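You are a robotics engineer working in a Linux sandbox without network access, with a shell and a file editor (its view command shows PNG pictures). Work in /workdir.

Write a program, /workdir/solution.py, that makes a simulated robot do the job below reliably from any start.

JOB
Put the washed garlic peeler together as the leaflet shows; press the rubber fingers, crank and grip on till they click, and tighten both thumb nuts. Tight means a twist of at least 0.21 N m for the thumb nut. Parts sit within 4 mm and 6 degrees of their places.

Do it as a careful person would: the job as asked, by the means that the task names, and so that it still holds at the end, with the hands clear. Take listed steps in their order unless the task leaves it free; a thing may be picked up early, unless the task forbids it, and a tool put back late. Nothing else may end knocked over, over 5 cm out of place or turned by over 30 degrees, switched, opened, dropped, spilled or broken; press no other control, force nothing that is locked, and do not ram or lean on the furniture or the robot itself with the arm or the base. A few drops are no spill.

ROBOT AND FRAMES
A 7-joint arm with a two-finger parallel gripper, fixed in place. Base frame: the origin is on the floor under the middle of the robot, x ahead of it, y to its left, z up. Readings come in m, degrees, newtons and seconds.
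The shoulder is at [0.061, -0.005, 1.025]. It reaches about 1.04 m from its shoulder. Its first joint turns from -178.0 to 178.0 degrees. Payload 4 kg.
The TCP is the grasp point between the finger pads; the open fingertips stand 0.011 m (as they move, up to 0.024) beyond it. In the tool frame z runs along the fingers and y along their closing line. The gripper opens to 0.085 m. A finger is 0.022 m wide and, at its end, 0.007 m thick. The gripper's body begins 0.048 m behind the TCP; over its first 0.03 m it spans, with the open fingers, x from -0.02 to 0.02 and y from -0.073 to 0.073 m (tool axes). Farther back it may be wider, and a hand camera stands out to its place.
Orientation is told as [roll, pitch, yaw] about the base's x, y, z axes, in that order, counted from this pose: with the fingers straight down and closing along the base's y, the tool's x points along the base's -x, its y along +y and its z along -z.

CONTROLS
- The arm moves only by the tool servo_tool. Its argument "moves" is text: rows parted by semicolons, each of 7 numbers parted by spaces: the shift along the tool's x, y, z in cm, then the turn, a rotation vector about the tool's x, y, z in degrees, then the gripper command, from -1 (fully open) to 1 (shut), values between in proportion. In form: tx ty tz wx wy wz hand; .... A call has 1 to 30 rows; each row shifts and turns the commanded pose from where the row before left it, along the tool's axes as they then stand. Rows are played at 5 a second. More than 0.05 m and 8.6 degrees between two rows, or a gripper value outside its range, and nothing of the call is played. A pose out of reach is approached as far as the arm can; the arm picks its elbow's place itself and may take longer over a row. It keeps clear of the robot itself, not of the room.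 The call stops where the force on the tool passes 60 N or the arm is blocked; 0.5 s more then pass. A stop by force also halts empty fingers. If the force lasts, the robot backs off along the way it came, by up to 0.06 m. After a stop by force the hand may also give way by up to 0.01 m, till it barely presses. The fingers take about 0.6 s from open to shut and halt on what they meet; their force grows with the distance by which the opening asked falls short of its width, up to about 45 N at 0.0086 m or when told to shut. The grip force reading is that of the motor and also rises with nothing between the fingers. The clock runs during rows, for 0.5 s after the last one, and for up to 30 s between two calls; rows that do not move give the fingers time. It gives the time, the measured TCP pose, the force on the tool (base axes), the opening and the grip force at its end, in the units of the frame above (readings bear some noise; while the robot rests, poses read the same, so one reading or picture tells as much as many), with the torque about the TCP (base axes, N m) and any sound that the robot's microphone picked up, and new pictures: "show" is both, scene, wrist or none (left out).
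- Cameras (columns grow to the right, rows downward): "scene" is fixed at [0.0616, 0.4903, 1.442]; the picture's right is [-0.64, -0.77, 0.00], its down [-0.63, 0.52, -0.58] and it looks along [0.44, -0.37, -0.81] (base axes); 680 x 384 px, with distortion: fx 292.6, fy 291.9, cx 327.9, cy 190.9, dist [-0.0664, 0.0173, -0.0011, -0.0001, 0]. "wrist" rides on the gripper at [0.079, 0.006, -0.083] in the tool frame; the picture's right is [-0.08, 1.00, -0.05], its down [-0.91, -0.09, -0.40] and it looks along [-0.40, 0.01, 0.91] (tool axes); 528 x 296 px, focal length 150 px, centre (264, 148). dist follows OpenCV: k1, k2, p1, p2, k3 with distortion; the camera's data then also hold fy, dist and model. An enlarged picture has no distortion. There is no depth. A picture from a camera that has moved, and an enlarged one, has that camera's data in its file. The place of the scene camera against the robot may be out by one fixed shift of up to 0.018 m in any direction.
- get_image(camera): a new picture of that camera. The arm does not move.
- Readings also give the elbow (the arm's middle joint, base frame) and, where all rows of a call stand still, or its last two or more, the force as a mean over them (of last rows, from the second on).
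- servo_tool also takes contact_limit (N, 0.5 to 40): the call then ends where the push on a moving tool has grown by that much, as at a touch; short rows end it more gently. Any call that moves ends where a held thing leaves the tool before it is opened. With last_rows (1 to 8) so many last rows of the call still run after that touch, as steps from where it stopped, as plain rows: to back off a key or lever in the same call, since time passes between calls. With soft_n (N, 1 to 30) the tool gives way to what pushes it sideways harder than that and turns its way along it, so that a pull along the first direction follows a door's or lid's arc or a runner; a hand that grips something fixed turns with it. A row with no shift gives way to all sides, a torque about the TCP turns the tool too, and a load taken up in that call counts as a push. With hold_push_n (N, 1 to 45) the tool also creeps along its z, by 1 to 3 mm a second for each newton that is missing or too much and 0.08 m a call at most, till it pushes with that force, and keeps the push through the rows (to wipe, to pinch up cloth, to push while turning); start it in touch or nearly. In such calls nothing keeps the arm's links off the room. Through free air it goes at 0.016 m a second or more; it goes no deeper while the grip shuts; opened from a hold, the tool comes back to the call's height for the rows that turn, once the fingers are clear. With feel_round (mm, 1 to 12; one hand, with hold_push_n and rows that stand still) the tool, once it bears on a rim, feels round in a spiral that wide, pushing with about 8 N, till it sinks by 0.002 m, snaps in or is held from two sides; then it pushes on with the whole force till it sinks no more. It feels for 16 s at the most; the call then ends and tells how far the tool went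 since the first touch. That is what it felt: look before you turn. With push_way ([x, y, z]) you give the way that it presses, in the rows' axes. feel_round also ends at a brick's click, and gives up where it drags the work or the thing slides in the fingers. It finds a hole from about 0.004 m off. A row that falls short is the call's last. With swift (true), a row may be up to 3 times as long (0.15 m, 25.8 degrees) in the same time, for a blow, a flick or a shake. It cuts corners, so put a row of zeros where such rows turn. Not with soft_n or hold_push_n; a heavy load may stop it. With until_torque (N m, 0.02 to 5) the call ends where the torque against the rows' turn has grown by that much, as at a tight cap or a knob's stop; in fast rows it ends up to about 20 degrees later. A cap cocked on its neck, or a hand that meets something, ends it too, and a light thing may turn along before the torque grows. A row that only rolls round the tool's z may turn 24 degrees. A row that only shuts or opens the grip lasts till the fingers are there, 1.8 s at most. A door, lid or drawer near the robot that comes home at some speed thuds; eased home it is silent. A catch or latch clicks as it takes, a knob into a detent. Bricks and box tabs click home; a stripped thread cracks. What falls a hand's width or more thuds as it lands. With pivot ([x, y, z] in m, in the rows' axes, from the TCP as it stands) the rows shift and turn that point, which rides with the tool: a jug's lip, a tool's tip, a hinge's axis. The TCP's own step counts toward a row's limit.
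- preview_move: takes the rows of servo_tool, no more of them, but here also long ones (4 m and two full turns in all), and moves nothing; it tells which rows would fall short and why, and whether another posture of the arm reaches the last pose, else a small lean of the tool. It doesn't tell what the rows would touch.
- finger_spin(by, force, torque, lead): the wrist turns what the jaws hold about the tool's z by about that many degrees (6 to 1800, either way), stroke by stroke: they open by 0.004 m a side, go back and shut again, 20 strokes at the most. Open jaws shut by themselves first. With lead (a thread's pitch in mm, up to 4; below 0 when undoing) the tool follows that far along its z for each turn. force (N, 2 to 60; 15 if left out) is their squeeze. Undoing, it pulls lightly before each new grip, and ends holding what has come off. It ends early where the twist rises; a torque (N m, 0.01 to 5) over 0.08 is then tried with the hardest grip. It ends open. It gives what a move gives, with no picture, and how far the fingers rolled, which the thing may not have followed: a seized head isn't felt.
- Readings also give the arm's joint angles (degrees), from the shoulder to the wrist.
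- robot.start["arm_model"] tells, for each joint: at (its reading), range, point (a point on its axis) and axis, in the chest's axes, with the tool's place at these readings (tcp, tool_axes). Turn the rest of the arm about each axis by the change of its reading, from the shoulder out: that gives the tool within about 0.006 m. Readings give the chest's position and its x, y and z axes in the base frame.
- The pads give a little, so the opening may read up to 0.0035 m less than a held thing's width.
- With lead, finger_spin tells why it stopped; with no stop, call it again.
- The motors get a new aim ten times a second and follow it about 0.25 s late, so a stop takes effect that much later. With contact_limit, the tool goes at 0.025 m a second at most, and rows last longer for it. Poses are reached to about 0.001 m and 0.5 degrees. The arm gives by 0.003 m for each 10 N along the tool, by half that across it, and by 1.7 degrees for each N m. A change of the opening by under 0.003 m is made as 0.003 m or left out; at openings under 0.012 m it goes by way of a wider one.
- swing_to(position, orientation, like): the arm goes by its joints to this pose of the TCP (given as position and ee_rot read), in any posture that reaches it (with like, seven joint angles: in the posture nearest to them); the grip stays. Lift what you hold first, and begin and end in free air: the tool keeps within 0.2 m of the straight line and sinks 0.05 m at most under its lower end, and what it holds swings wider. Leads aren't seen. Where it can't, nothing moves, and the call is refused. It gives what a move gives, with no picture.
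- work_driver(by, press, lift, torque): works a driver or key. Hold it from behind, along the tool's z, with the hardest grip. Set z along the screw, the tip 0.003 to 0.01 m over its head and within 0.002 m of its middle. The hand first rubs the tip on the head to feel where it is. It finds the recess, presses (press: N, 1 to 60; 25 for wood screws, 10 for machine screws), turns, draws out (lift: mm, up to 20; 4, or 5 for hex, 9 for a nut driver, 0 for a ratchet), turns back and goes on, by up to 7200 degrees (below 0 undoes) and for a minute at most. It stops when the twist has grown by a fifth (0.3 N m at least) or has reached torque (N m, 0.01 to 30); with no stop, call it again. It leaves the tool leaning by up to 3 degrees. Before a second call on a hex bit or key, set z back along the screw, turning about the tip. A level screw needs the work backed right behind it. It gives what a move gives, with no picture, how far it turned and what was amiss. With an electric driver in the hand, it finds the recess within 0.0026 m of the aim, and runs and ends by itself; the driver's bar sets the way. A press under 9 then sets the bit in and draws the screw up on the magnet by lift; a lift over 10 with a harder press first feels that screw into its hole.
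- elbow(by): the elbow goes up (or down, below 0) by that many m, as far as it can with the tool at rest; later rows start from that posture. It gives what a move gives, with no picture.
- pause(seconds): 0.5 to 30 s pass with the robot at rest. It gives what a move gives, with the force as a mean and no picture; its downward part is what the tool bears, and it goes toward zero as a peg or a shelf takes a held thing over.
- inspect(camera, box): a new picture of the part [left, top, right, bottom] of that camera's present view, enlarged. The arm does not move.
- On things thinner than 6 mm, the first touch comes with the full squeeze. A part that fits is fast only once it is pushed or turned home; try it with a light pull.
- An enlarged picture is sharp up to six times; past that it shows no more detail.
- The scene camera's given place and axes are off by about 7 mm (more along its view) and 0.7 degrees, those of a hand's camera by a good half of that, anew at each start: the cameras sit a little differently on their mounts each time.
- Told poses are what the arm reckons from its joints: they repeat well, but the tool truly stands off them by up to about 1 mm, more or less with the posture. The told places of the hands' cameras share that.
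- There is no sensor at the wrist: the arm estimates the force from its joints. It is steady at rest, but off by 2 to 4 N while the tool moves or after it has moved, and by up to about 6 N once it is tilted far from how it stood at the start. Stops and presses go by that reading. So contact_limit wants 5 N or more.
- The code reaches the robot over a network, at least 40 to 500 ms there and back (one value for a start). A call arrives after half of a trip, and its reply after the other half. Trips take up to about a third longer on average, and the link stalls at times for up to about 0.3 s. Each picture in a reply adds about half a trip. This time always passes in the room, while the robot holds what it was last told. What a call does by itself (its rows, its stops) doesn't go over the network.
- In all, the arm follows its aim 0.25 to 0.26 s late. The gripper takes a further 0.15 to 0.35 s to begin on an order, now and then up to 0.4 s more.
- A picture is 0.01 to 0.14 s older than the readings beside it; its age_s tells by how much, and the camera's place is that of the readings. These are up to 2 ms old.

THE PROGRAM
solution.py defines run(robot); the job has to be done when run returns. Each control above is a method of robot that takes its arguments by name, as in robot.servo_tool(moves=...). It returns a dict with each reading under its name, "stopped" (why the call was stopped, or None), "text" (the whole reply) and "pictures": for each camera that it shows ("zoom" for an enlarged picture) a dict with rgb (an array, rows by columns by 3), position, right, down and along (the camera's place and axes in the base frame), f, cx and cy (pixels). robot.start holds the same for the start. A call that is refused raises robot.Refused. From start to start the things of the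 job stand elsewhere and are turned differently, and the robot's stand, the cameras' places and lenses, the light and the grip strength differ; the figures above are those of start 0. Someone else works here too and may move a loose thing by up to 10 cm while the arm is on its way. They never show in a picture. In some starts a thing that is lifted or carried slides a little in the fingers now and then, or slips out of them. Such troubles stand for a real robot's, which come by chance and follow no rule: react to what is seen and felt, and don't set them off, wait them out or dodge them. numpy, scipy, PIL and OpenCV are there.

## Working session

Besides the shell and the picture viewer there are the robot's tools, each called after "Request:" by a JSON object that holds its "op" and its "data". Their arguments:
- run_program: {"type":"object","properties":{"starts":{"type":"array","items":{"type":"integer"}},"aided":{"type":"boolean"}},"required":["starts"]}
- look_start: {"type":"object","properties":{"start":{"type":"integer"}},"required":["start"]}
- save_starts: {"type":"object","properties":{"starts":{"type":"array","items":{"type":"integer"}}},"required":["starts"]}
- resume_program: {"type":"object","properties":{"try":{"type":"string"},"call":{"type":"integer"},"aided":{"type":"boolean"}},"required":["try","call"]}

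Start 0 reads:
time: 0.0
position: [0.4869, -0.1617, 1.0527]
ee_rot: [-0.1, -0.1, 0.0]
force: [0.0, 0.0, 0.0]
wrist_torque: [0.0, 0.0, 0.0]
grip_width: 0.0851
grasp_force: 0.0
joint angles: [8.6, 23.7, 45.2, 81.3, -16.8, 81.7, -143.5]
elbow: [0.232, 0.0191, 1.4081]
chest position: [0.0001, 0.0, 1.0248]
chest axes: [[1.0, -0.0004, 0.0], [0.0004, 1.0, 0.0], [0.0, 0.0, 1.0]]
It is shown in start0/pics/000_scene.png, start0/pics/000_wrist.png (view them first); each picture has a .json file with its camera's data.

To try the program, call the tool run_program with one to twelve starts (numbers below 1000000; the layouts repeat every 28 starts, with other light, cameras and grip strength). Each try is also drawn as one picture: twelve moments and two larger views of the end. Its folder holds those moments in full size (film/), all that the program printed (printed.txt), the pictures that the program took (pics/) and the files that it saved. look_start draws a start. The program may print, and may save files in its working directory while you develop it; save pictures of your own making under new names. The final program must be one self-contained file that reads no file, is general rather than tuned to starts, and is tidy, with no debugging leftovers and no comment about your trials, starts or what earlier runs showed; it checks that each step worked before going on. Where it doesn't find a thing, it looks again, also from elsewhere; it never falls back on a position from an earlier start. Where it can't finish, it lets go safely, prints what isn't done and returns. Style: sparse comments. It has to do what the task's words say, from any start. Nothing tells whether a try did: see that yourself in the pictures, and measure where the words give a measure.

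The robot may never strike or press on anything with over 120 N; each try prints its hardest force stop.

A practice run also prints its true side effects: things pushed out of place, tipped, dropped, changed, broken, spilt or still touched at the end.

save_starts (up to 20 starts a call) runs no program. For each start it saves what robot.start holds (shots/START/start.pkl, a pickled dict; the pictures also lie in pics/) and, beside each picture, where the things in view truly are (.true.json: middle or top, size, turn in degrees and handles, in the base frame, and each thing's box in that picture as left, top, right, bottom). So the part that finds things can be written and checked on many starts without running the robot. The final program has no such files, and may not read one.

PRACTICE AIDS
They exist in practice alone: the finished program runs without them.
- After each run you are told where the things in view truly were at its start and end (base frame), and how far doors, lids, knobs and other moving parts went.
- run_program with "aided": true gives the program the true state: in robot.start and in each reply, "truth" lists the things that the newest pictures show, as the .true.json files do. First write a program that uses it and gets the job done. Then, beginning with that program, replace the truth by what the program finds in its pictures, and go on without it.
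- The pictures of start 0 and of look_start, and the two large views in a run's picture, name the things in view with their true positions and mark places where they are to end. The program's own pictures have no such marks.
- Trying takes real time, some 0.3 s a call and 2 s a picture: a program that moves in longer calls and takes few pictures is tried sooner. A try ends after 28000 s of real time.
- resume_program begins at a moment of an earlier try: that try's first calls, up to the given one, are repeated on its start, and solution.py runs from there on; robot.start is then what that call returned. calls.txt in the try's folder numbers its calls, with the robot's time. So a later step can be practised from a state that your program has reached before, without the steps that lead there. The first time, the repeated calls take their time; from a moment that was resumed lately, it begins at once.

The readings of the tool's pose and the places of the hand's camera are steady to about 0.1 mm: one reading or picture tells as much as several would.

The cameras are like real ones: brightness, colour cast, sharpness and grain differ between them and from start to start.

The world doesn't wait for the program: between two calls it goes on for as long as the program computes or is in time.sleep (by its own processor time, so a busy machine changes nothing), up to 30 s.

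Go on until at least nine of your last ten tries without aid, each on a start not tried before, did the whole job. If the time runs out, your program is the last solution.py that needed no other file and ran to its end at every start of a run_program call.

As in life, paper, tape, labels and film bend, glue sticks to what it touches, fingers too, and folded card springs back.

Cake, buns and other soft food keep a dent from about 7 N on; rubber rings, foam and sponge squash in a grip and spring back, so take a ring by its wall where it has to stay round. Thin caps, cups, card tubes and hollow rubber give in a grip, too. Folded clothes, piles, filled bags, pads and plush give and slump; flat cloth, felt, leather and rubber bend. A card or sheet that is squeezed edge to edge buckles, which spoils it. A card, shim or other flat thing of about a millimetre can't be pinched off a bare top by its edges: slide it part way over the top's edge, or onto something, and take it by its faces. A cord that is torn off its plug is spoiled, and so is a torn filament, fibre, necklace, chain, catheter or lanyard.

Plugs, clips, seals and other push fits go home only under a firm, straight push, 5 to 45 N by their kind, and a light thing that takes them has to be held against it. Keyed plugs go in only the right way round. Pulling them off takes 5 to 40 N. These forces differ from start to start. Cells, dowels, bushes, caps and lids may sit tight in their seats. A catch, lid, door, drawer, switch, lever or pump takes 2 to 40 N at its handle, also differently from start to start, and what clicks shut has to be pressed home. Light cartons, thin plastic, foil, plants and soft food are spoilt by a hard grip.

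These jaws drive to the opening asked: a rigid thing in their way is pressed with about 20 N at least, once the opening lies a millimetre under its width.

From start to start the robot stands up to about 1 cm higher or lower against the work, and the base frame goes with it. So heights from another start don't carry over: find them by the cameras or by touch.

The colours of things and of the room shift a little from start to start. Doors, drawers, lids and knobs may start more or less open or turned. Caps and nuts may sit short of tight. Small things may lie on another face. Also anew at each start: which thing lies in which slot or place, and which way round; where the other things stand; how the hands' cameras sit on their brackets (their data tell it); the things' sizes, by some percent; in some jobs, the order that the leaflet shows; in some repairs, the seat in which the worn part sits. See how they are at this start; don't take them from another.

```bash
cd /workdir; ls -laR . | head -50; cat start0/pics/*.json; nproc; free -g; python3 -V; pip list 2>/dev/null
```

```text
.:
total 16
drwxr-xr-x  4 agent agent 4096 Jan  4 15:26 .
drwxr-xr-x 22 root  root  4096 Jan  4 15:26 ..
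drwxr-xr-x  2 agent agent 4096 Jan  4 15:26 pics
drwxr-xr-x  3 agent agent 4096 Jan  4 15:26 start0

./pics:
total 8
drwxr-xr-x 2 agent agent 4096 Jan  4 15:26 .
drwxr-xr-x 4 agent agent 4096 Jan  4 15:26 ..

./start0:
total 12
drwxr-xr-x 3 agent agent 4096 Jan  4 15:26 .
drwxr-xr-x 4 agent agent 4096 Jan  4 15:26 ..
drwxr-xr-x 2 agent agent 4096 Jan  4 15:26 pics

./start0/pics:
total 564
drwxr-xr-x 2 agent agent   4096 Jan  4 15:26 .
drwxr-xr-x 3 agent agent   4096 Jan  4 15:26 ..
-rw-r--r-- 1 agent agent    276 Jan  1  1970 000_scene.json
-rw-r--r-- 1 agent agent 340589 Jan  1  1970 000_scene.png
-rw-r--r-- 1 agent agent    198 Jan  1  1970 000_wrist.json
-rw-r--r-- 1 agent agent 213430 Jan  1  1970 000_wrist.png
{"position": [0.0616, 0.4903, 1.442], "right": [-0.6417, -0.7669, 0.0], "down": [-0.6251, 0.523, -0.5795], "along": [0.4444, -0.3719, -0.815], "f": 292.6, "cx": 327.9, "cy": 190.9, "fy": 291.9, "dist": [-0.0664, 0.0173, -0.0011, -0.0001, 0], "model": "radial", "age_s": 0.042}{"position": [0.4075, -0.1559, 1.1346], "right": [0.0765, 0.9959, 0.049], "down": [0.9112, -0.0898, 0.4022], "along": [0.4049, 0.0138, -0.9143], "f": 149.7, "cx": 264.0, "cy": 148.0, "age_s": 0.025}2
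               total        used        free      shared  buff/cache   available
Mem:               3           0           3           0           0           3
Swap:              0           0           0
Python 3.13.15
```

View /workdir/start0/pics/000_scene.png

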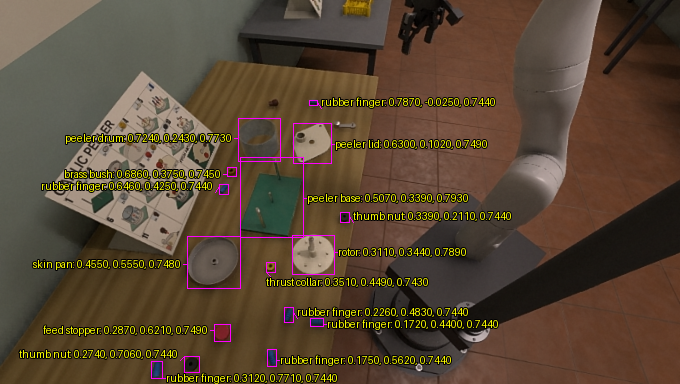

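View /workdir/start0/pics/000_wrist.png

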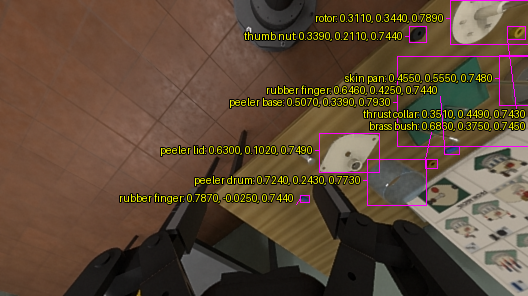

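Request:
{"op": "save_starts", "data": {"starts": [0,1,2,3,4,5,6,7,8,9,10,11,12,13,14,15,16,17,18,19]}}

```text
shots/0: start.pkl, pics/000_scene.true.json, pics/000_wrist.true.json
shots/1: start.pkl, pics/000_scene.true.json, pics/000_wrist.true.json
shots/2: start.pkl, pics/000_scene.true.json, pics/000_wrist.true.json
shots/3: start.pkl, pics/000_scene.true.json, pics/000_wrist.true.json
shots/4: start.pkl, pics/000_scene.true.json, pics/000_wrist.true.json
shots/5: start.pkl, pics/000_scene.true.json, pics/000_wrist.true.json
shots/6: start.pkl, pics/000_scene.true.json, pics/000_wrist.true.json
shots/7: start.pkl, pics/000_scene.true.json, pics/000_wrist.true.json
shots/8: start.pkl, pics/000_scene.true.json, pics/000_wrist.true.json
shots/9: start.pkl, pics/000_scene.true.json, pics/000_wrist.true.json
shots/10: start.pkl, pics/000_scene.true.json, pics/000_wrist.true.json
shots/11: start.pkl, pics/000_scene.true.json, pics/000_wrist.true.json
shots/12: start.pkl, pics/000_scene.true.json, pics/000_wrist.true.json
shots/13: start.pkl, pics/000_scene.true.json, pics/000_wrist.true.json
shots/14: start.pkl, pics/000_scene.true.json, pics/000_wrist.true.json
shots/15: start.pkl, pics/000_scene.true.json, pics/000_wrist.true.json
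shots/16: start.pkl, pics/000_scene.true.json, pics/000_wrist.true.json
shots/17: start.pkl, pics/000_scene.true.json, pics/000_wrist.true.json
shots/18: start.pkl, pics/000_scene.true.json, pics/000_wrist.true.json
shots/19: start.pkl, pics/000_scene.true.json, pics/000_wrist.true.json
```

```bash
cd /workdir; ls -R shots | head -30; cat shots/0/pics/*.true.json; python3 -c "
import pickle
d=pickle.load(open('shots/0/start.pkl','rb'))
for k,v in d.items():
    if k!='pictures': print(k,':',v)
print({k:list(v) for k,v in d['pictures'].items()})
import cv2,scipy,numpy,PIL
print(cv2.__version__,scipy.__version__,numpy.__version__,PIL.__version__)
"; ls /usr/local/lib/python3.13/site-packages; which gcc g++
```

```text
shots:
0
1
10
11
12
13
14
15
16
17
18
19
2
3
4
5
6
7
8
9

shots/0:
pics
start.pkl

shots/0/pics:
000_scene.json
000_scene.png
000_scene.true.json
{"time_s": 0.0, "things": [{"name": "peeler base", "centre": [0.507, 0.339, 0.793], "size": [0.195, 0.136, 0.112], "yaw": -48.0, "tilt": 0, "foot_top_z": [0.737, 0.849], "box": [240, 157, 303, 237]}, {"name": "skin pan", "centre": [0.455, 0.555, 0.748], "size": [0.13, 0.13, 0.021], "yaw": -112.0, "tilt": 0, "foot_top_z": [0.737, 0.758], "box": [187, 236, 240, 288]}, {"name": "thrust collar", "centre": [0.351, 0.449, 0.743], "size": [0.021, 0.021, 0.012], "yaw": 113.0, "tilt": 0, "foot_top_z": [0.737, 0.749], "box": [266, 262, 275, 272]}, {"name": "rotor", "centre": [0.311, 0.344, 0.789], "size": [0.109, 0.107, 0.104], "yaw": -70.0, "tilt": 0, "foot_top_z": [0.737, 0.841], "box": [292, 235, 334, 274]}, {"name": "peeler drum", "centre": [0.724, 0.243, 0.773], "size": [0.121, 0.121, 0.073], "yaw": 131.0, "tilt": 0, "foot_top_z": [0.737, 0.81], "box": [238, 118, 280, 161]}, {"name": "peeler lid", "centre": [0.63, 0.102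, 0.749], "size": [0.191, 0.129, 0.023], "yaw": 121.0, "tilt": 0, "foot_top_z": [0.737, 0.76], "box": [293, 123, 331, 163]}, {"name": "brass bush", "centre": [0.686, 0.375, 0.745], "size": [0.025, 0.025, 0.017], "yaw": -141.0, "tilt": 0, "foot_top_z": [0.737, 0.753], "box": [227, 167, 236, 176]}, {"name": "feed stopper", "centre": [0.287, 0.621, 0.749], "size": [0.033, 0.033, 0.023], "yaw": -111.0, "tilt": 0, "foot_top_z": [0.737, 0.76], "box": [214, 324, 230, 341]}, {"name": "rubber finger", "centre": [0.787, -0.025, 0.744], "size": [0.016, 0.015, 0.029], "yaw": 142.0, "tilt": 90, "foot_top_z": [0.737, 0.752], "box": [309, 100, 317, 105]}, {"name": "rubber finger", "centre": [0.172, 0.44, 0.744], "size": [0.016, 0.015, 0.029], "yaw": 137.0, "tilt": 90, "foot_top_z": [0.737, 0.752], "box": [310, 318, 323, 326]}, {"name": "rubber finger", "centre": [0.175, 0.562, 0.744], "size": [0.016, 0.015, 0.029], "yaw": -106.0, "tilt": 90, "foot_top_z": [0.737, 0.752], "box": [267, 349, 276, 366]}, {"name": "rubber finger", "centre": [0.226, 0.483, 0.744], "size": [0.016, 0.015, 0.029], "yaw": -146.0, "tilt": 90, "foot_top_z": [0.737, 0.752], "box": [284, 307, 293, 322]}, {"name": "rubber finger", "centre": [0.312, 0.771, 0.744], "size": [0.016, 0.015, 0.029], "yaw": 57.0, "tilt": 90, "foot_top_z": [0.737, 0.752], "box": [151, 361, 162, 378]}, {"name": "rubber finger", "centre": [0.646, 0.425, 0.744], "size": [0.016, 0.015, 0.029], "yaw": 24.0, "tilt": 90, "foot_top_z": [0.737, 0.752], "box": [219, 184, 228, 194]}, {"name": "thumb nut", "centre": [0.339, 0.211, 0.744], "size": [0.027, 0.027, 0.014], "yaw": -86.0, "tilt": 0, "foot_top_z": [0.737, 0.751], "box": [340, 212, 349, 222]}, {"name": "thumb nut", "centre": [0.274, 0.706, 0.744], "size": [0.027, 0.027, 0.014], "yaw": 137.0, "tilt":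 0, "foot_top_z": [0.737, 0.751], "box": [184, 356, 199, 372]}]}{"time_s": 0.0, "things": [{"name": "peeler base", "centre": [0.507, 0.339, 0.793], "size": [0.195, 0.136, 0.112], "yaw": -48.0, "tilt": 0, "foot_top_z": [0.737, 0.849], "box": [397, 56, 528, 146]}, {"name": "skin pan", "centre": [0.455, 0.555, 0.748], "size": [0.13, 0.13, 0.021], "yaw": -112.0, "tilt": 0, "foot_top_z": [0.737, 0.758], "box": [499, 55, 528, 105]}, {"name": "thrust collar", "centre": [0.351, 0.449, 0.743], "size": [0.021, 0.021, 0.012], "yaw": 113.0, "tilt": 0, "foot_top_z": [0.737, 0.749], "box": [507, 26, 525, 39]}, {"name": "rotor", "centre": [0.311, 0.344, 0.789], "size": [0.109, 0.107, 0.104], "yaw": -70.0, "tilt": 0, "foot_top_z": [0.737, 0.841], "box": [450, 0, 528, 44]}, {"name": "peeler drum", "centre": [0.724, 0.243, 0.773], "size": [0.121, 0.121, 0.073], "yaw": 131.0, "tilt": 0, "foot_top_z": [0.737, 0.81], "box": [367, 159, 426, 205]}, {"name": "peeler lid", "centre": [0.63, 0.102, 0.749], "size": [0.191, 0.129, 0.023], "yaw": 121.0, "tilt": 0, "foot_top_z": [0.737, 0.76], "box": [319, 133, 379, 172]}, {"name": "brass bush", "centre": [0.686, 0.375, 0.745], "size": [0.025, 0.025, 0.017], "yaw": -141.0, "tilt": 0, "foot_top_z": [0.737, 0.753], "box": [425, 159, 437, 168]}, {"name": "feed stopper", "centre": [0.287, 0.621, 0.749], "size": [0.033, 0.033, 0.023], "yaw": -111.0, "tilt": 0, "foot_top_z": [0.737, 0.76]}, {"name": "rubber finger", "centre": [0.787, -0.025, 0.744], "size": [0.016, 0.015, 0.029], "yaw": 142.0, "tilt": 90, "foot_top_z": [0.737, 0.752], "box": [300, 195, 309, 202]}, {"name": "rubber finger", "centre": [0.172, 0.44, 0.744], "size": [0.016, 0.015, 0.029], "yaw": 137.0, "tilt": 90, "foot_top_z": [0.737, 0.752]}, {"name": "rubber finger", "centre": [0.175, 0.562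, 0.744], "size": [0.016, 0.015, 0.029], "yaw": -106.0, "tilt": 90, "foot_top_z": [0.737, 0.752]}, {"name": "rubber finger", "centre": [0.226, 0.483, 0.744], "size": [0.016, 0.015, 0.029], "yaw": -146.0, "tilt": 90, "foot_top_z": [0.737, 0.752]}, {"name": "rubber finger", "centre": [0.312, 0.771, 0.744], "size": [0.016, 0.015, 0.029], "yaw": 57.0, "tilt": 90, "foot_top_z": [0.737, 0.752]}, {"name": "rubber finger", "centre": [0.646, 0.425, 0.744], "size": [0.016, 0.015, 0.029], "yaw": 24.0, "tilt": 90, "foot_top_z": [0.737, 0.752], "box": [444, 146, 459, 154]}, {"name": "thumb nut", "centre": [0.339, 0.211, 0.744], "size": [0.027, 0.027, 0.014], "yaw": -86.0, "tilt": 0, "foot_top_z": [0.737, 0.751], "box": [409, 26, 426, 42]}, {"name": "thumb nut", "centre": [0.274, 0.706, 0.744], "size": [0.027, 0.027, 0.014], "yaw": 137.0, "tilt": 0, "foot_top_z": [0.737, 0.751]}]}stopped : None
text : time: 0.0
position: [0.4869, -0.1617, 1.0527]
ee_rot: [-0.1, -0.1, 0.0]
force: [0.0, 0.0, 0.0]
wrist_torque: [0.0, 0.0, 0.0]
grip_width: 0.0851
grasp_force: 0.0
joint angles: [8.6, 23.7, 45.2, 81.3, -16.8, 81.7, -143.5]
elbow: [0.232, 0.0191, 1.4081]
chest position: [0.0001, 0.0, 1.0248]
chest axes: [[1.0, -0.0004, 0.0], [0.0004, 1.0, 0.0], [0.0, 0.0, 1.0]]
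time : 0.0
position : [0.4869, -0.1617, 1.0527]
ee_rot : [-0.1, -0.1, 0.0]
force : [0.0, 0.0, 0.0]
wrist_torque : [0.0, 0.0, 0.0]
grip_width : 0.0851
grasp_force : 0.0
joint angles : [8.6, 23.7, 45.2, 81.3, -16.8, 81.7, -143.5]
elbow : [0.232, 0.0191, 1.4081]
chest position : [0.0001, 0.0, 1.0248]
chest axes : [[1.0, -0.0004, 0.0], [0.0004, 1.0, 0.0], [0.0, 0.0, 1.0]]
arm_model : {'at': [8.63, 23.68, 45.22, 81.29, -16.76, 81.73, -143.46], 'range': [[-175.0, 175.0], [-126.0, 126.0], [-175.0, 175.0], [2.0, 145.0], [-175.0, 175.0], [-117.0, 117.0], [-175.0, 175.0]], 'point': [[0.06, 0.0, -0.1284], [0.0608, -0.0053, 0.0], [0.1453, 0.0011, 0.1927], [0.2322, 0.0188, 0.3835], [0.4015, -0.0989, 0.3523], [0.4859, -0.1611, 0.3374], [0.4865, -0.1612, 0.1699]], 'axis': [[0.0, 0.0, 1.0], [-0.1501, 0.9887, 0.0], [-0.397, -0.0603, -0.9158], [0.537, 0.794, -0.285], [-0.7958, 0.5889, 0.141], [0.5948, 0.8038, 0.0004], [-0.0026, 0.0014, 1.0]], 'slides': [False, False, False, False, False, False, False], 'tcp': [0.4868, -0.1614, 0.0279], 'tool_axes': [[-1.0, -0.0007, -0.0026], [-0.0007, 1.0, -0.0014], [0.0026, -0.0014, -1.0]]}
{'scene': ['position', 'right', 'down', 'along', 'f', 'cx', 'cy', 'fy', 'dist', 'model', 'age_s', 'rgb'], 'wrist': ['position', 'right', 'down', 'along', 'f', 'cx', 'cy', 'age_s', 'rgb']}
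which: no gcc in (/usr/local/sbin:/usr/local/bin:/usr/sbin:/usr/bin:/sbin:/bin)
which: no g++ in (/usr/local/sbin:/usr/local/bin:/usr/sbin:/usr/bin:/sbin:/bin)
```

Request:
{"op": "save_starts", "data": {"starts": [20,21,22,23,24,25,26,27,28,29,30,31,56,57]}}

```text
shots/20: start.pkl, pics/000_scene.true.json, pics/000_wrist.true.json
shots/21: start.pkl, pics/000_scene.true.json, pics/000_wrist.true.json
shots/22: start.pkl, pics/000_scene.true.json, pics/000_wrist.true.json
shots/23: start.pkl, pics/000_scene.true.json, pics/000_wrist.true.json
shots/24: start.pkl, pics/000_scene.true.json, pics/000_wrist.true.json
shots/25: start.pkl, pics/000_scene.true.json, pics/000_wrist.true.json
shots/26: start.pkl, pics/000_scene.true.json, pics/000_wrist.true.json
shots/27: start.pkl, pics/000_scene.true.json, pics/000_wrist.true.json
shots/28: start.pkl, pics/000_scene.true.json, pics/000_wrist.true.json
shots/29: start.pkl, pics/000_scene.true.json, pics/000_wrist.true.json
shots/30: start.pkl, pics/000_scene.true.json, pics/000_wrist.true.json
shots/31: start.pkl, pics/000_scene.true.json, pics/000_wrist.true.json
shots/56: start.pkl, pics/000_scene.true.json, pics/000_wrist.true.json
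shots/57: start.pkl, pics/000_scene.true.json, pics/000_wrist.true.json
```

View /workdir/v/m.png

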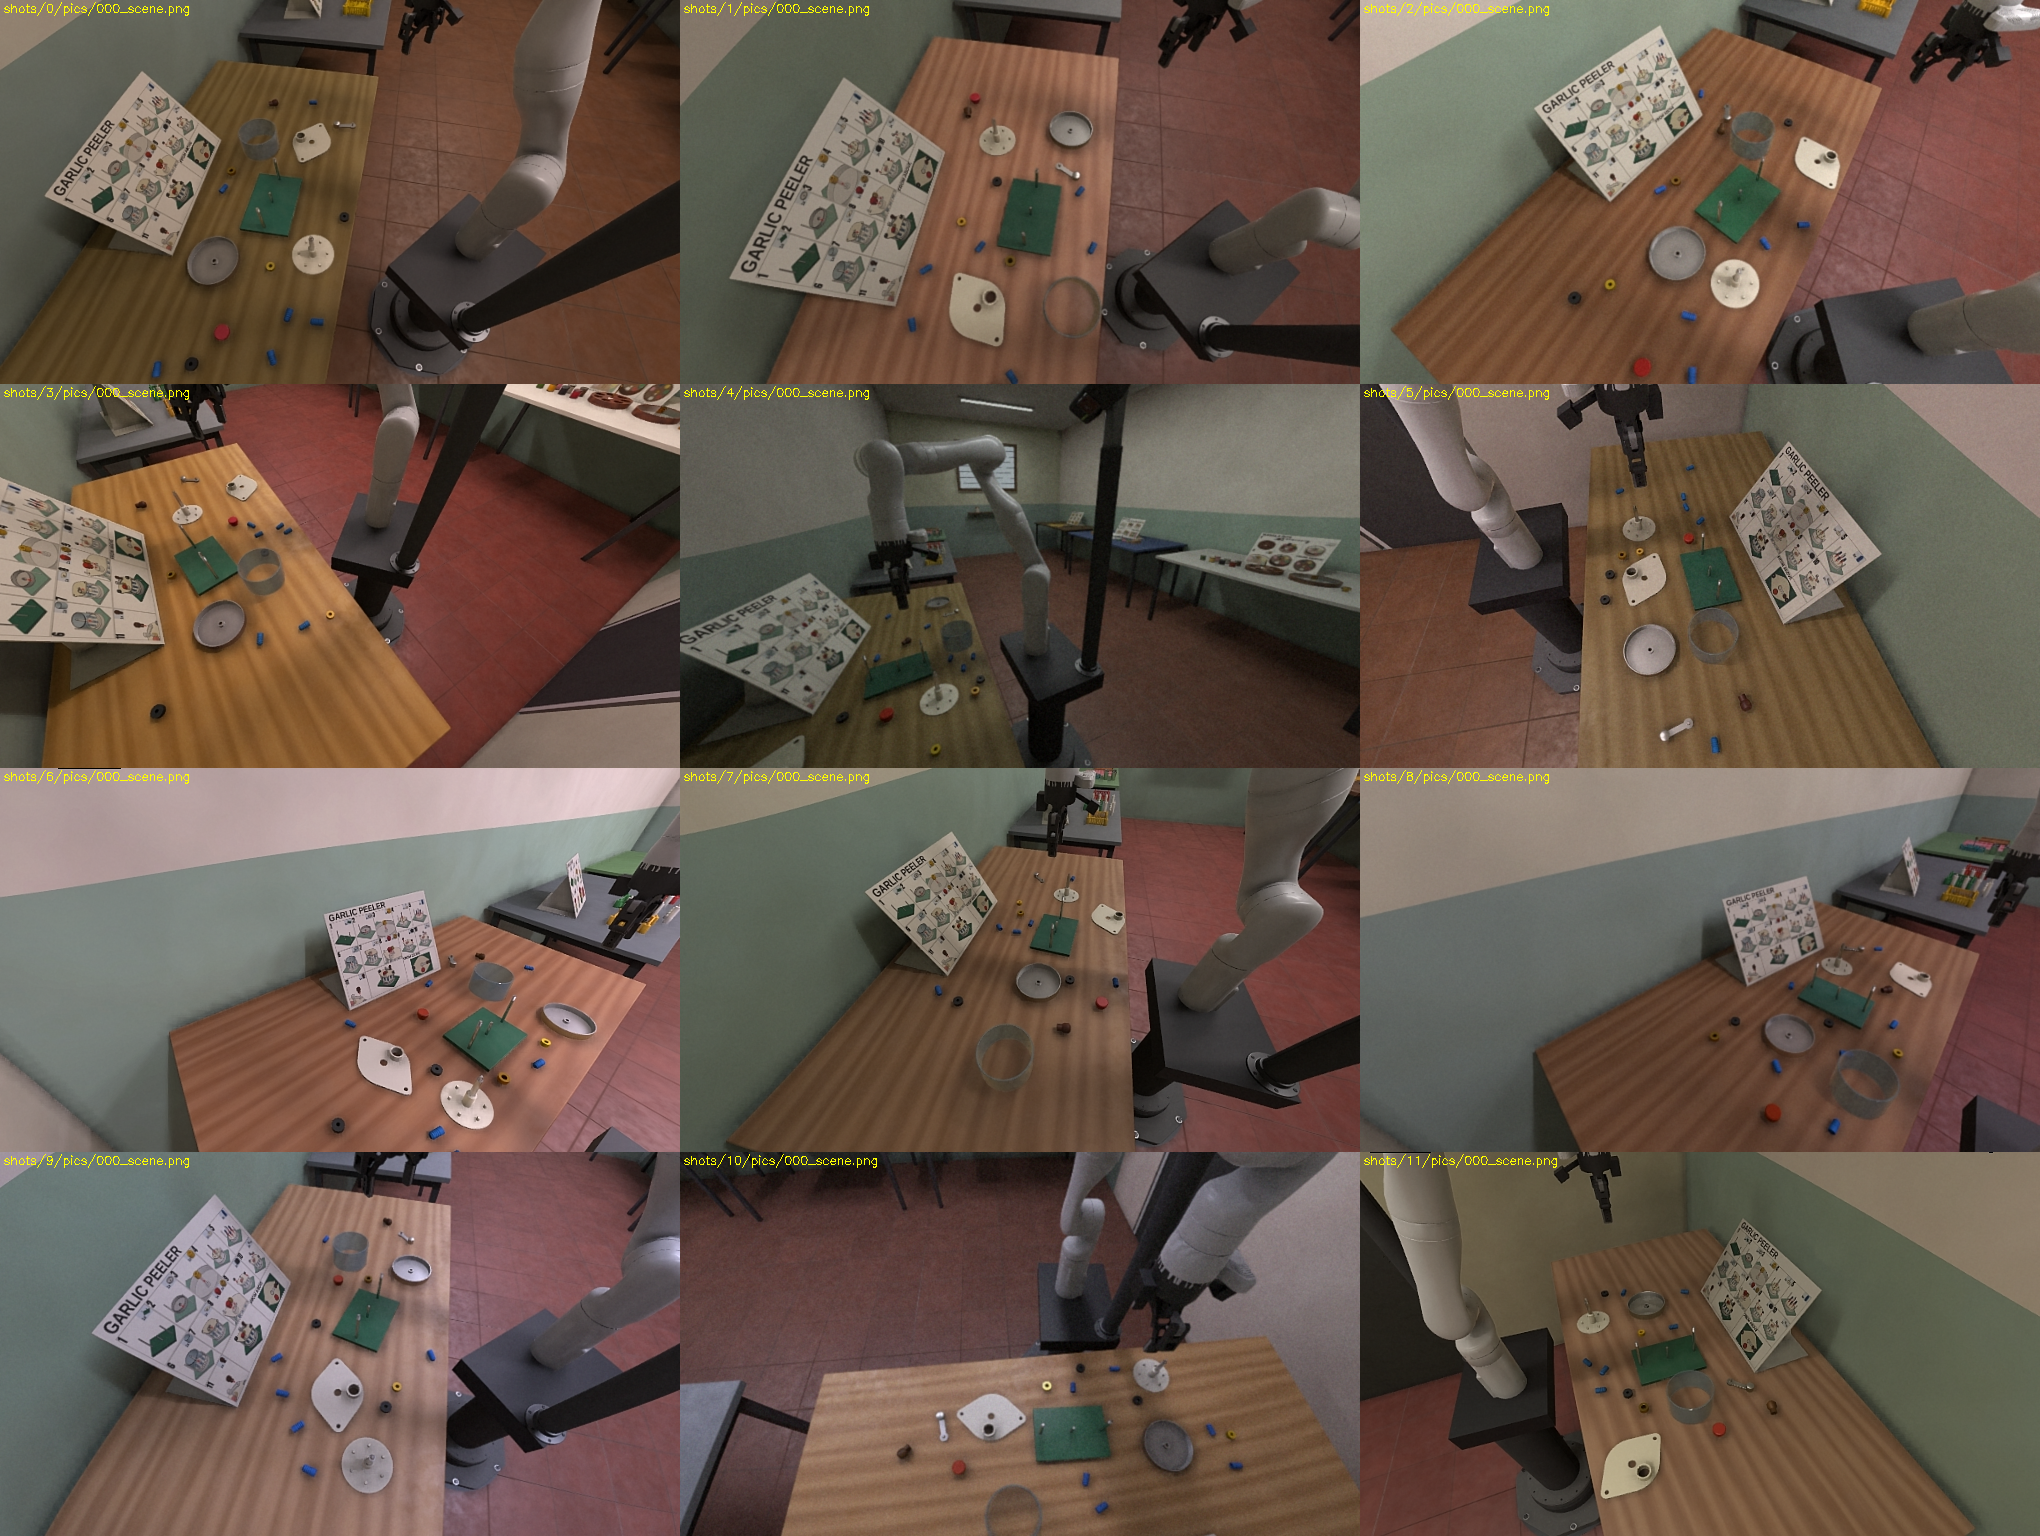

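```bash
cd /workdir; python3 -c "
import json,pickle
import numpy as np
for s in list(range(28)):
    T={}
    for c in ['scene','wrist']:
        for t in json.load(open(f'shots/{s}/pics/000_{c}.true.json'))['things']:
            T[(t['name'],tuple(t['centre']))]=t
    d=pickle.load(open(f'shots/{s}/start.pkl','rb'))
    R=[np.hypot(t['centre'][0]-.06,t['centre'][1]) for t in T.values()]
    P=np.array([t['centre'] for t in T.values()])
    print(s,d['position'],d['ee_rot'],d['joint angles'],'r %.2f %.2f'%(min(R),max(R)),P.min(0)[:2],P.max(0)[:2],sorted(set((t['name'],t['tilt']) for t in T.values() if t['tilt']!=0)), d['pictures']['wrist']['f'],d['chest position'])
"
cat > solution.py <<'E'
import numpy as np, pickle
from scipy.spatial.transform import Rotation as Ro
def run(robot):
    r=robot.inspect(camera='scene',box=[40,60,230,260]);print(r['text']);print({k:v for k,v in r['pictures']['zoom'].items() if k!='rgb'},r['pictures']['zoom']['rgb'].shape)
    r=robot.swing_to(position=[0.60,0.47,1.05],orientation=[0,-20,42]);print(r['text'])
    r=robot.get_image(camera='wrist');print(r['text'])
    r=robot.inspect(camera='wrist',box=[132,0,396,200]);print(r['text']);print({k:v for k,v in r['pictures']['zoom'].items() if k!='rgb'},r['pictures']['zoom']['rgb'].shape)
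    r=robot.swing_to(position=[0.55,0.42,0.98],orientation=[0,55,42-180]);print(r['text'])
    r=robot.get_image(camera='wrist');print(r['text'])
    r=robot.inspect(camera='wrist',box=[132,0,396,200]);print(r['text']);print({k:v for k,v in r['pictures']['zoom'].items() if k!='rgb'},r['pictures']['zoom']['rgb'].shape)
    r=robot.inspect(camera='wrist',box=[0,0,528,296]);print(r['text']);print({k:v for k,v in r['pictures']['zoom'].items() if k!='rgb'},r['pictures']['zoom']['rgb'].shape)
    r=robot.inspect(camera='wrist',box=[220,100,300,180]);print(r['text']);print({k:v for k,v in r['pictures']['zoom'].items() if k!='rgb'},r['pictures']['zoom']['rgb'].shape)
    print(r.keys())
E
```

```text
0 [0.4869, -0.1617, 1.0527] [-0.1, -0.1, 0.0] [8.6, 23.7, 45.2, 81.3, -16.8, 81.7, -143.5] r 0.35 0.81 [ 0.172 -0.025] [0.787 0.771] [('rubber finger', 90)] 149.7 [0.0001, 0.0, 1.0248]
1 [0.4572, -0.0236, 1.0718] [0.1, -0.1, 0.0] [-52.7, 38.9, -91.6, 86.4, 38.9, 93.7, 143.7] r 0.35 0.86 [0.146 0.106] [0.873 0.739] [('rubber finger', 90)] 149.2 [0.0, -0.0002, 1.0248]
2 [0.5145, -0.0476, 1.0565] [0.0, 0.0, 0.0] [15.7, 21.8, 32.8, 80.2, -11.7, 81.4, -163.0] r 0.35 0.91 [0.051 0.107] [0.865 0.771] [('rubber finger', 90)] 133.1 [0.0002, -0.0001, 1.0249]
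3 [0.4839, 0.1663, 1.0516] [-0.1, -0.1, 0.1] [-4.3, 25.2, -40.2, 79.3, 16.3, 81.2, 144.4] r 0.32 0.79 [ 0.108 -0.026] [0.726 0.725] [('rubber finger', 90)] 131.7 [0.0001, -0.0001, 1.0249]
4 [0.4571, 0.049, 1.0575] [-0.1, 0.0, 0.0] [-36.3, 23.6, -63.3, 88.3, 21.3, 81.2, 151.7] r 0.24 0.76 [ 0.29  -0.556] [0.77  0.235] [('rubber finger', 90)] 123.0 [-0.0, 0.0, 1.0247]
5 [0.4241, -0.1783, 1.1239] [0.1, 0.0, 0.0] [-4.6, 12.9, 28.8, 78.7, -6.2, 90.0, -147.2] r 0.27 0.73 [ 0.278 -0.608] [0.637 0.274] [('rubber finger', 90)] 145.9 [-0.0001, -0.0001, 1.0249]
6 [0.3474, -0.2872, 1.0438] [0.0, 0.0, -0.1] [-43.5, 13.9, 2.1, 90.7, -0.5, 75.3, -134.4] r 0.28 0.74 [ 0.294 -0.553] [0.682 0.345] [('rubber finger', 90)] 131.9 [-0.0002, -0.0001, 1.0247]
7 [0.5116, -0.1847, 1.0283] [0.0, -0.1, 0.0] [2.4, 28.4, 40.8, 78.1, -18.4, 80.2, -141.9] r 0.22 0.71 [ 0.276 -0.561] [0.747 0.298] [('rubber finger', 90)] 137.8 [0.0002, -0.0001, 1.0246]
8 [0.2675, -0.3738, 1.0596] [0.0, 0.0, 0.0] [-60.5, 16.4, 0.9, 84.5, -0.3, 79.1, -118.5] r 0.29 0.74 [ 0.328 -0.609] [0.707 0.205] [('rubber finger', 90)] 135.6 [-0.0001, -0.0, 1.0247]
9 [0.4512, 0.3033, 1.0573] [0.0, 0.0, 0.0] [33.3, 26.0, -7.3, 70.8, 3.2, 83.3, 139.8] r 0.32 0.76 [0.076 0.128] [0.761 0.666] [('rubber finger', 90)] 141.4 [-0.0001, -0.0, 1.0249]
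10 [0.0068, 0.3763, 1.0715] [0.0, -0.1, 0.0] [96.3, 9.8, -1.9, 91.0, 0.4, 79.2, 81.8] r 0.32 0.70 [-0.331  0.316] [0.371 0.675] [('rubber finger', 90)] 120.2 [0.0001, -0.0001, 1.0248]
11 [0.4322, 0.1797, 1.1067] [0.0, -0.1, -0.1] [-4.4, 18.2, -42.9, 78.5, 12.3, 87.9, 142.4] r 0.22 0.64 [ 0.283 -0.329] [0.651 0.327] [('rubber finger', 90)] 135.0 [-0.0002, -0.0001, 1.0248]
12 [0.3341, 0.1727, 1.1383] [0.0, 0.0, 0.1] [21.6, 1.6, -10.7, 87.9, 0.3, 90.4, 147.8] r 0.28 0.74 [ 0.075 -0.079] [0.777 0.643] [('rubber finger', 90)] 138.3 [-0.0, 0.0001, 1.0247]
13 [0.2109, 0.3118, 1.1277] [0.0, 0.0, 0.0] [63.4, 4.4, -0.6, 87.0, 0.0, 88.7, 116.0] r 0.35 0.81 [0.106 0.034] [0.818 0.774] [('rubber finger', 90)] 132.0 [0.0001, -0.0002, 1.0246]
14 [0.4035, 0.2213, 1.0995] [0.0, 0.0, -0.1] [8.2, 15.9, -33.5, 80.8, 8.7, 85.9, 138.7] r 0.41 0.75 [0.195 0.06 ] [0.727 0.706] [('rubber finger', 90)] 120.7 [-0.0, -0.0, 1.0247]
15 [0.343, 0.1547, 1.1383] [0.0, 0.0, 0.0] [14.6, 1.5, -14.2, 88.1, 0.4, 90.4, 151.1] r 0.25 0.88 [0.241 0.067] [0.647 0.671] [('rubber finger', 90)] 145.4 [0.0001, -0.0001, 1.0248]
16 [0.4514, -0.085, 1.0891] [0.0, 0.0, -0.1] [17.3, 13.3, 38.7, 85.8, -8.4, 83.8, -158.5] r 0.36 0.78 [ 0.204 -0.011] [0.823 0.626] [('rubber finger', 90)] 133.1 [0.0002, 0.0, 1.0248]
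17 [0.306, -0.3428, 1.0623] [0.0, 0.0, -0.1] [-52.5, 15.5, 2.7, 85.2, -0.7, 79.4, -124.8] r 0.24 0.65 [ 0.286 -0.416] [0.681 0.331] [('rubber finger', 90)] 134.4 [-0.0, -0.0001, 1.0249]
18 [0.3933, 0.1954, 1.0817] [0.0, 0.0, -0.1] [7.3, 12.4, -29.0, 87.6, 6.0, 81.6, 143.4] r 0.29 0.87 [ 0.323 -0.458] [0.804 0.373] [('rubber finger', 90)] 128.7 [-0.0001, -0.0001, 1.0246]
19 [0.4581, -0.0414, 1.1175] [0.0, -0.1, -0.1] [122.1, -40.1, 79.3, 81.6, 40.6, 103.3, 145.1] r 0.25 0.84 [ 0.312 -0.469] [0.754 0.407] [('rubber finger', 90)] 141.2 [-0.0002, 0.0, 1.0247]
20 [0.4437, -0.1201, 1.1055] [0.0, 0.0, 0.0] [-1.9, 12.1, 20.2, 82.3, -4.1, 86.3, -158.0] r 0.32 0.85 [ 0.292 -0.041] [0.73  0.697] [('rubber finger', 90)] 138.1 [0.0002, -0.0001, 1.0249]
21 [0.2213, 0.4135, 1.07] [-0.1, 0.0, -0.1] [70.5, 18.3, 2.8, 79.8, -0.9, 81.9, 112.2] r 0.42 0.89 [0.057 0.019] [0.912 0.729] [('rubber finger', 90)] 123.9 [0.0001, 0.0002, 1.0249]
22 [0.4557, -0.0619, 1.1258] [0.0, 0.0, -0.1] [7.8, 11.9, 22.0, 79.0, -4.5, 89.9, -166.3] r 0.39 0.85 [0.138 0.097] [0.841 0.633] [('rubber finger', 90)] 128.3 [0.0001, 0.0, 1.0249]
23 [0.482, 0.2508, 1.0647] [0.1, 0.2, 0.0] [17.7, 26.8, -21.8, 70.1, 9.5, 84.9, 141.8] r 0.24 0.67 [ 0.28  -0.394] [0.647 0.422] [('rubber finger', 90)] 136.1 [0.0, 0.0004, 1.0248]
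24 [0.5383, -0.0741, 1.031] [0.0, 0.0, -0.1] [16.9, 28.1, 42.5, 78.4, -18.8, 80.6, -154.8] r 0.26 0.62 [ 0.275 -0.519] [0.608 0.234] [('rubber finger', 90)] 147.8 [-0.0001, -0.0001, 1.0247]
25 [0.511, 0.186, 1.0986] [0.0, -0.1, 0.0] [1.3, 28.7, -38.6, 64.7, 17.5, 91.9, 144.3] r 0.26 0.68 [ 0.322 -0.431] [0.684 0.415] [('rubber finger', 90)] 135.6 [0.0001, 0.0001, 1.0248]
26 [0.4584, -0.0356, 1.083] [0.0, -0.1, -0.1] [122.3, -42.9, 79.0, 87.4, 42.7, 99.3, 141.3] r 0.35 0.80 [ 0.273 -0.064] [0.628 0.726] [('rubber finger', 90)] 151.3 [-0.0002, 0.0, 1.0248]
27 [0.1041, 0.4477, 1.0481] [0.0, 0.0, -0.1] [83.9, 19.7, -0.4, 81.9, 0.2, 78.4, 95.5] r 0.32 0.82 [0.106 0.091] [0.714 0.777] [('rubber finger', 90)] 149.3 [-0.0002, -0.0001, 1.0248]
```

Request:
{"op": "run_program", "data": {"starts": [0], "aided": true}}

```text
start 0: the program ran to its end; ended at 18 s after 9 calls; force stops 0; side effects: none; picture: runs/003_start0/film.png
truly, at the start (base frame, m): peeler base middle [0.507, 0.339, 0.793], turned -48.0 degrees; skin pan middle [0.455, 0.555, 0.748], turned -112.0 degrees; thrust collar middle [0.351, 0.449, 0.743], turned 113.0 degrees; rotor middle [0.311, 0.344, 0.789], turned -70.0 degrees; peeler drum middle [0.724, 0.243, 0.773], turned 131.0 degrees; peeler lid middle [0.63, 0.102, 0.749], turned 121.0 degrees; brass bush middle [0.686, 0.375, 0.745], turned -141.0 degrees; feed stopper middle [0.287, 0.621, 0.749], turned -111.0 degrees; rubber finger middle [0.787, -0.025, 0.744], turned 142.0 degrees; rubber finger middle [0.172, 0.44, 0.744], turned 137.0 degrees; rubber finger middle [0.175, 0.562, 0.744], turned -106.0 degrees; rubber finger middle [0.226, 0.483, 0.744], turned -146.0 degrees; rubber finger middle [0.312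, 0.771, 0.744], turned 57.0 degrees; rubber finger middle [0.646, 0.425, 0.744], turned 24.0 degrees; thumb nut middle [0.339, 0.211, 0.744], turned -86.0 degrees; thumb nut middle [0.274, 0.706, 0.744], turned 137.0 degrees
truly, at the end (base frame, m): peeler base middle [0.507, 0.339, 0.793], turned -48.0 degrees; skin pan middle [0.455, 0.555, 0.748], turned -112.0 degrees; thrust collar middle [0.351, 0.449, 0.743], turned 113.0 degrees; rotor middle [0.311, 0.344, 0.789], turned -70.0 degrees; peeler drum middle [0.724, 0.243, 0.773], turned 131.0 degrees; peeler lid middle [0.63, 0.102, 0.749], turned 121.0 degrees; brass bush middle [0.686, 0.375, 0.745], turned -141.0 degrees; feed stopper middle [0.287, 0.621, 0.749], turned -111.0 degrees; rubber finger middle [0.172, 0.44, 0.744], turned 137.0 degrees; rubber finger middle [0.175, 0.562, 0.744], turned -106.0 degrees; rubber finger middle [0.226, 0.483, 0.744], turned -146.0 degrees; rubber finger middle [0.312, 0.771, 0.744], turned 57.0 degrees; rubber finger middle [0.646, 0.425, 0.744], turned 24.0 degrees; thumb nut middle [0.274, 0.706, 0.744], turned 137.0 degrees; crank grip middle [0.876, 0.093, 0.75], turned 72.0 degrees; leaflet middle [0.759, 0.554, 0.87], turned -45.0 degrees
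1.81 times; it has an f, cx and cy of its own
{'position': array([0.0616, 0.4903, 1.442 ]), 'right': array([-0.6417, -0.7669,  0.    ]), 'down': array([-0.6251,  0.523 , -0.5795]), 'along': array([ 0.4444, -0.3719, -0.815 ]), 'f': 530.8, 'cx': 689.1, 'cy': 251.4, 'age_s': 0.039} (385, 680, 3)
time: 3.9
position: [0.5997, 0.4696, 1.0498]
ee_rot: [-0.2, -19.9, 42.1]
force: [-1.0, -2.7, -0.2]
wrist_torque: [0.61, -0.1, 0.13]
grip_width: 0.0851
grasp_force: 0.0
joint angles: [62.8, 57.9, 84.6, 44.0, -71.7, 91.0, -155.3]
elbow: [0.234, 0.3148, 1.2432]
chest position: [0.0001, 0.0, 1.0248]
chest axes: [[1.0, 0.0001, 0.0], [-0.0001, 1.0, 0.0], [0.0, 0.0, 1.0]]
taken
1.48 times; it has an f, cx and cy of its own
{'position': array([0.5196, 0.4056, 1.1006]), 'right': array([-0.6261,  0.7764,  0.0731]), 'down': array([0.5954, 0.4153, 0.6878]), 'along': array([ 0.5036,  0.4741, -0.7223]), 'f': 221.6, 'cx': 264.0, 'cy': 219.0, 'age_s': 0.046} (296, 528, 3)
time: 16.5
position: [0.5501, 0.4204, 0.9798]
ee_rot: [0.0, 55.0, -138.1]
force: [0.9, -3.3, 0.3]
wrist_torque: [0.53, 0.39, 0.34]
grip_width: 0.0851
grasp_force: 0.0
joint angles: [82.9, 88.9, 118.9, 114.8, -129.2, 94.7, 62.1]
elbow: [0.1271, 0.4161, 1.0279]
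chest position: [0.0001, 0.0, 1.0248]
chest axes: [[1.0, 0.0, 0.0], [0.0, 1.0, 0.0], [0.0, 0.0, 1.0]]
taken
1.48 times; it has an f, cx and cy of its own
{'position': array([0.5375, 0.4012, 1.0915]), 'right': array([ 0.6007, -0.7987, -0.0352]), 'down': array([-0.6949, -0.5   , -0.5168]), 'along': array([ 0.3952,  0.3349, -0.8554]), 'f': 221.6, 'cx': 264.0, 'cy': 219.0, 'age_s': 0.043} (296, 528, 3)
1.00 times; it has an f, cx and cy of its own
{'position': array([0.5375, 0.4012, 1.0916]), 'right': array([ 0.6007, -0.7987, -0.0353]), 'down': array([-0.6949, -0.4999, -0.5169]), 'along': array([ 0.3952,  0.335 , -0.8553]), 'f': 149.7, 'cx': 264.0, 'cy': 148.0, 'age_s': 0.049} (296, 528, 3)
3.70 times; it has an f, cx and cy of its own
{'position': array([0.5375, 0.4012, 1.0916]), 'right': array([ 0.6007, -0.7987, -0.0354]), 'down': array([-0.6949, -0.4998, -0.5169]), 'along': array([ 0.3952,  0.3351, -0.8553]), 'f': 554.0, 'cx': 278.8, 'cy': 177.6, 'age_s': 0.041} (296, 528, 3)
dict_keys(['stopped', 'text', '3.70 times; it has an f, cx and cy of its own', 'truth', 'pictures'])
```

```bash
cd /workdir; ls -R runs/003_start0; cat runs/003_start0/calls.txt; python3 mont.py 3 1 runs/003_start0/pics/*.png
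```

```text
runs/003_start0:
calls.txt
film
film.png
pics
printed.txt
solution.py

runs/003_start0/film:
00_0s.png
01_0s.png
02_0s.png
03_17s.png
04_17s.png
05_17s.png
06_17s.png
07_17s.png
08_17s.png
09_18s.png
10_18s.png
11_18s.png

runs/003_start0/pics:
000_scene.json
000_scene.png
000_wrist.json
000_wrist.png
001_zoom.json
001_zoom.png
003_wrist.json
003_wrist.png
004_zoom.json
004_zoom.png
007_wrist.json
007_wrist.png
008_zoom.json
008_zoom.png
009_zoom.json
009_zoom.png
010_zoom.json
010_zoom.png
1 0.1 s inspect
2 3.9 s swing_to
3 4.2 s get_image
4 4.5 s inspect
5 16.5 s swing_to
6 16.8 s get_image
7 17.1 s inspect
8 17.6 s inspect
9 17.9 s inspect
```

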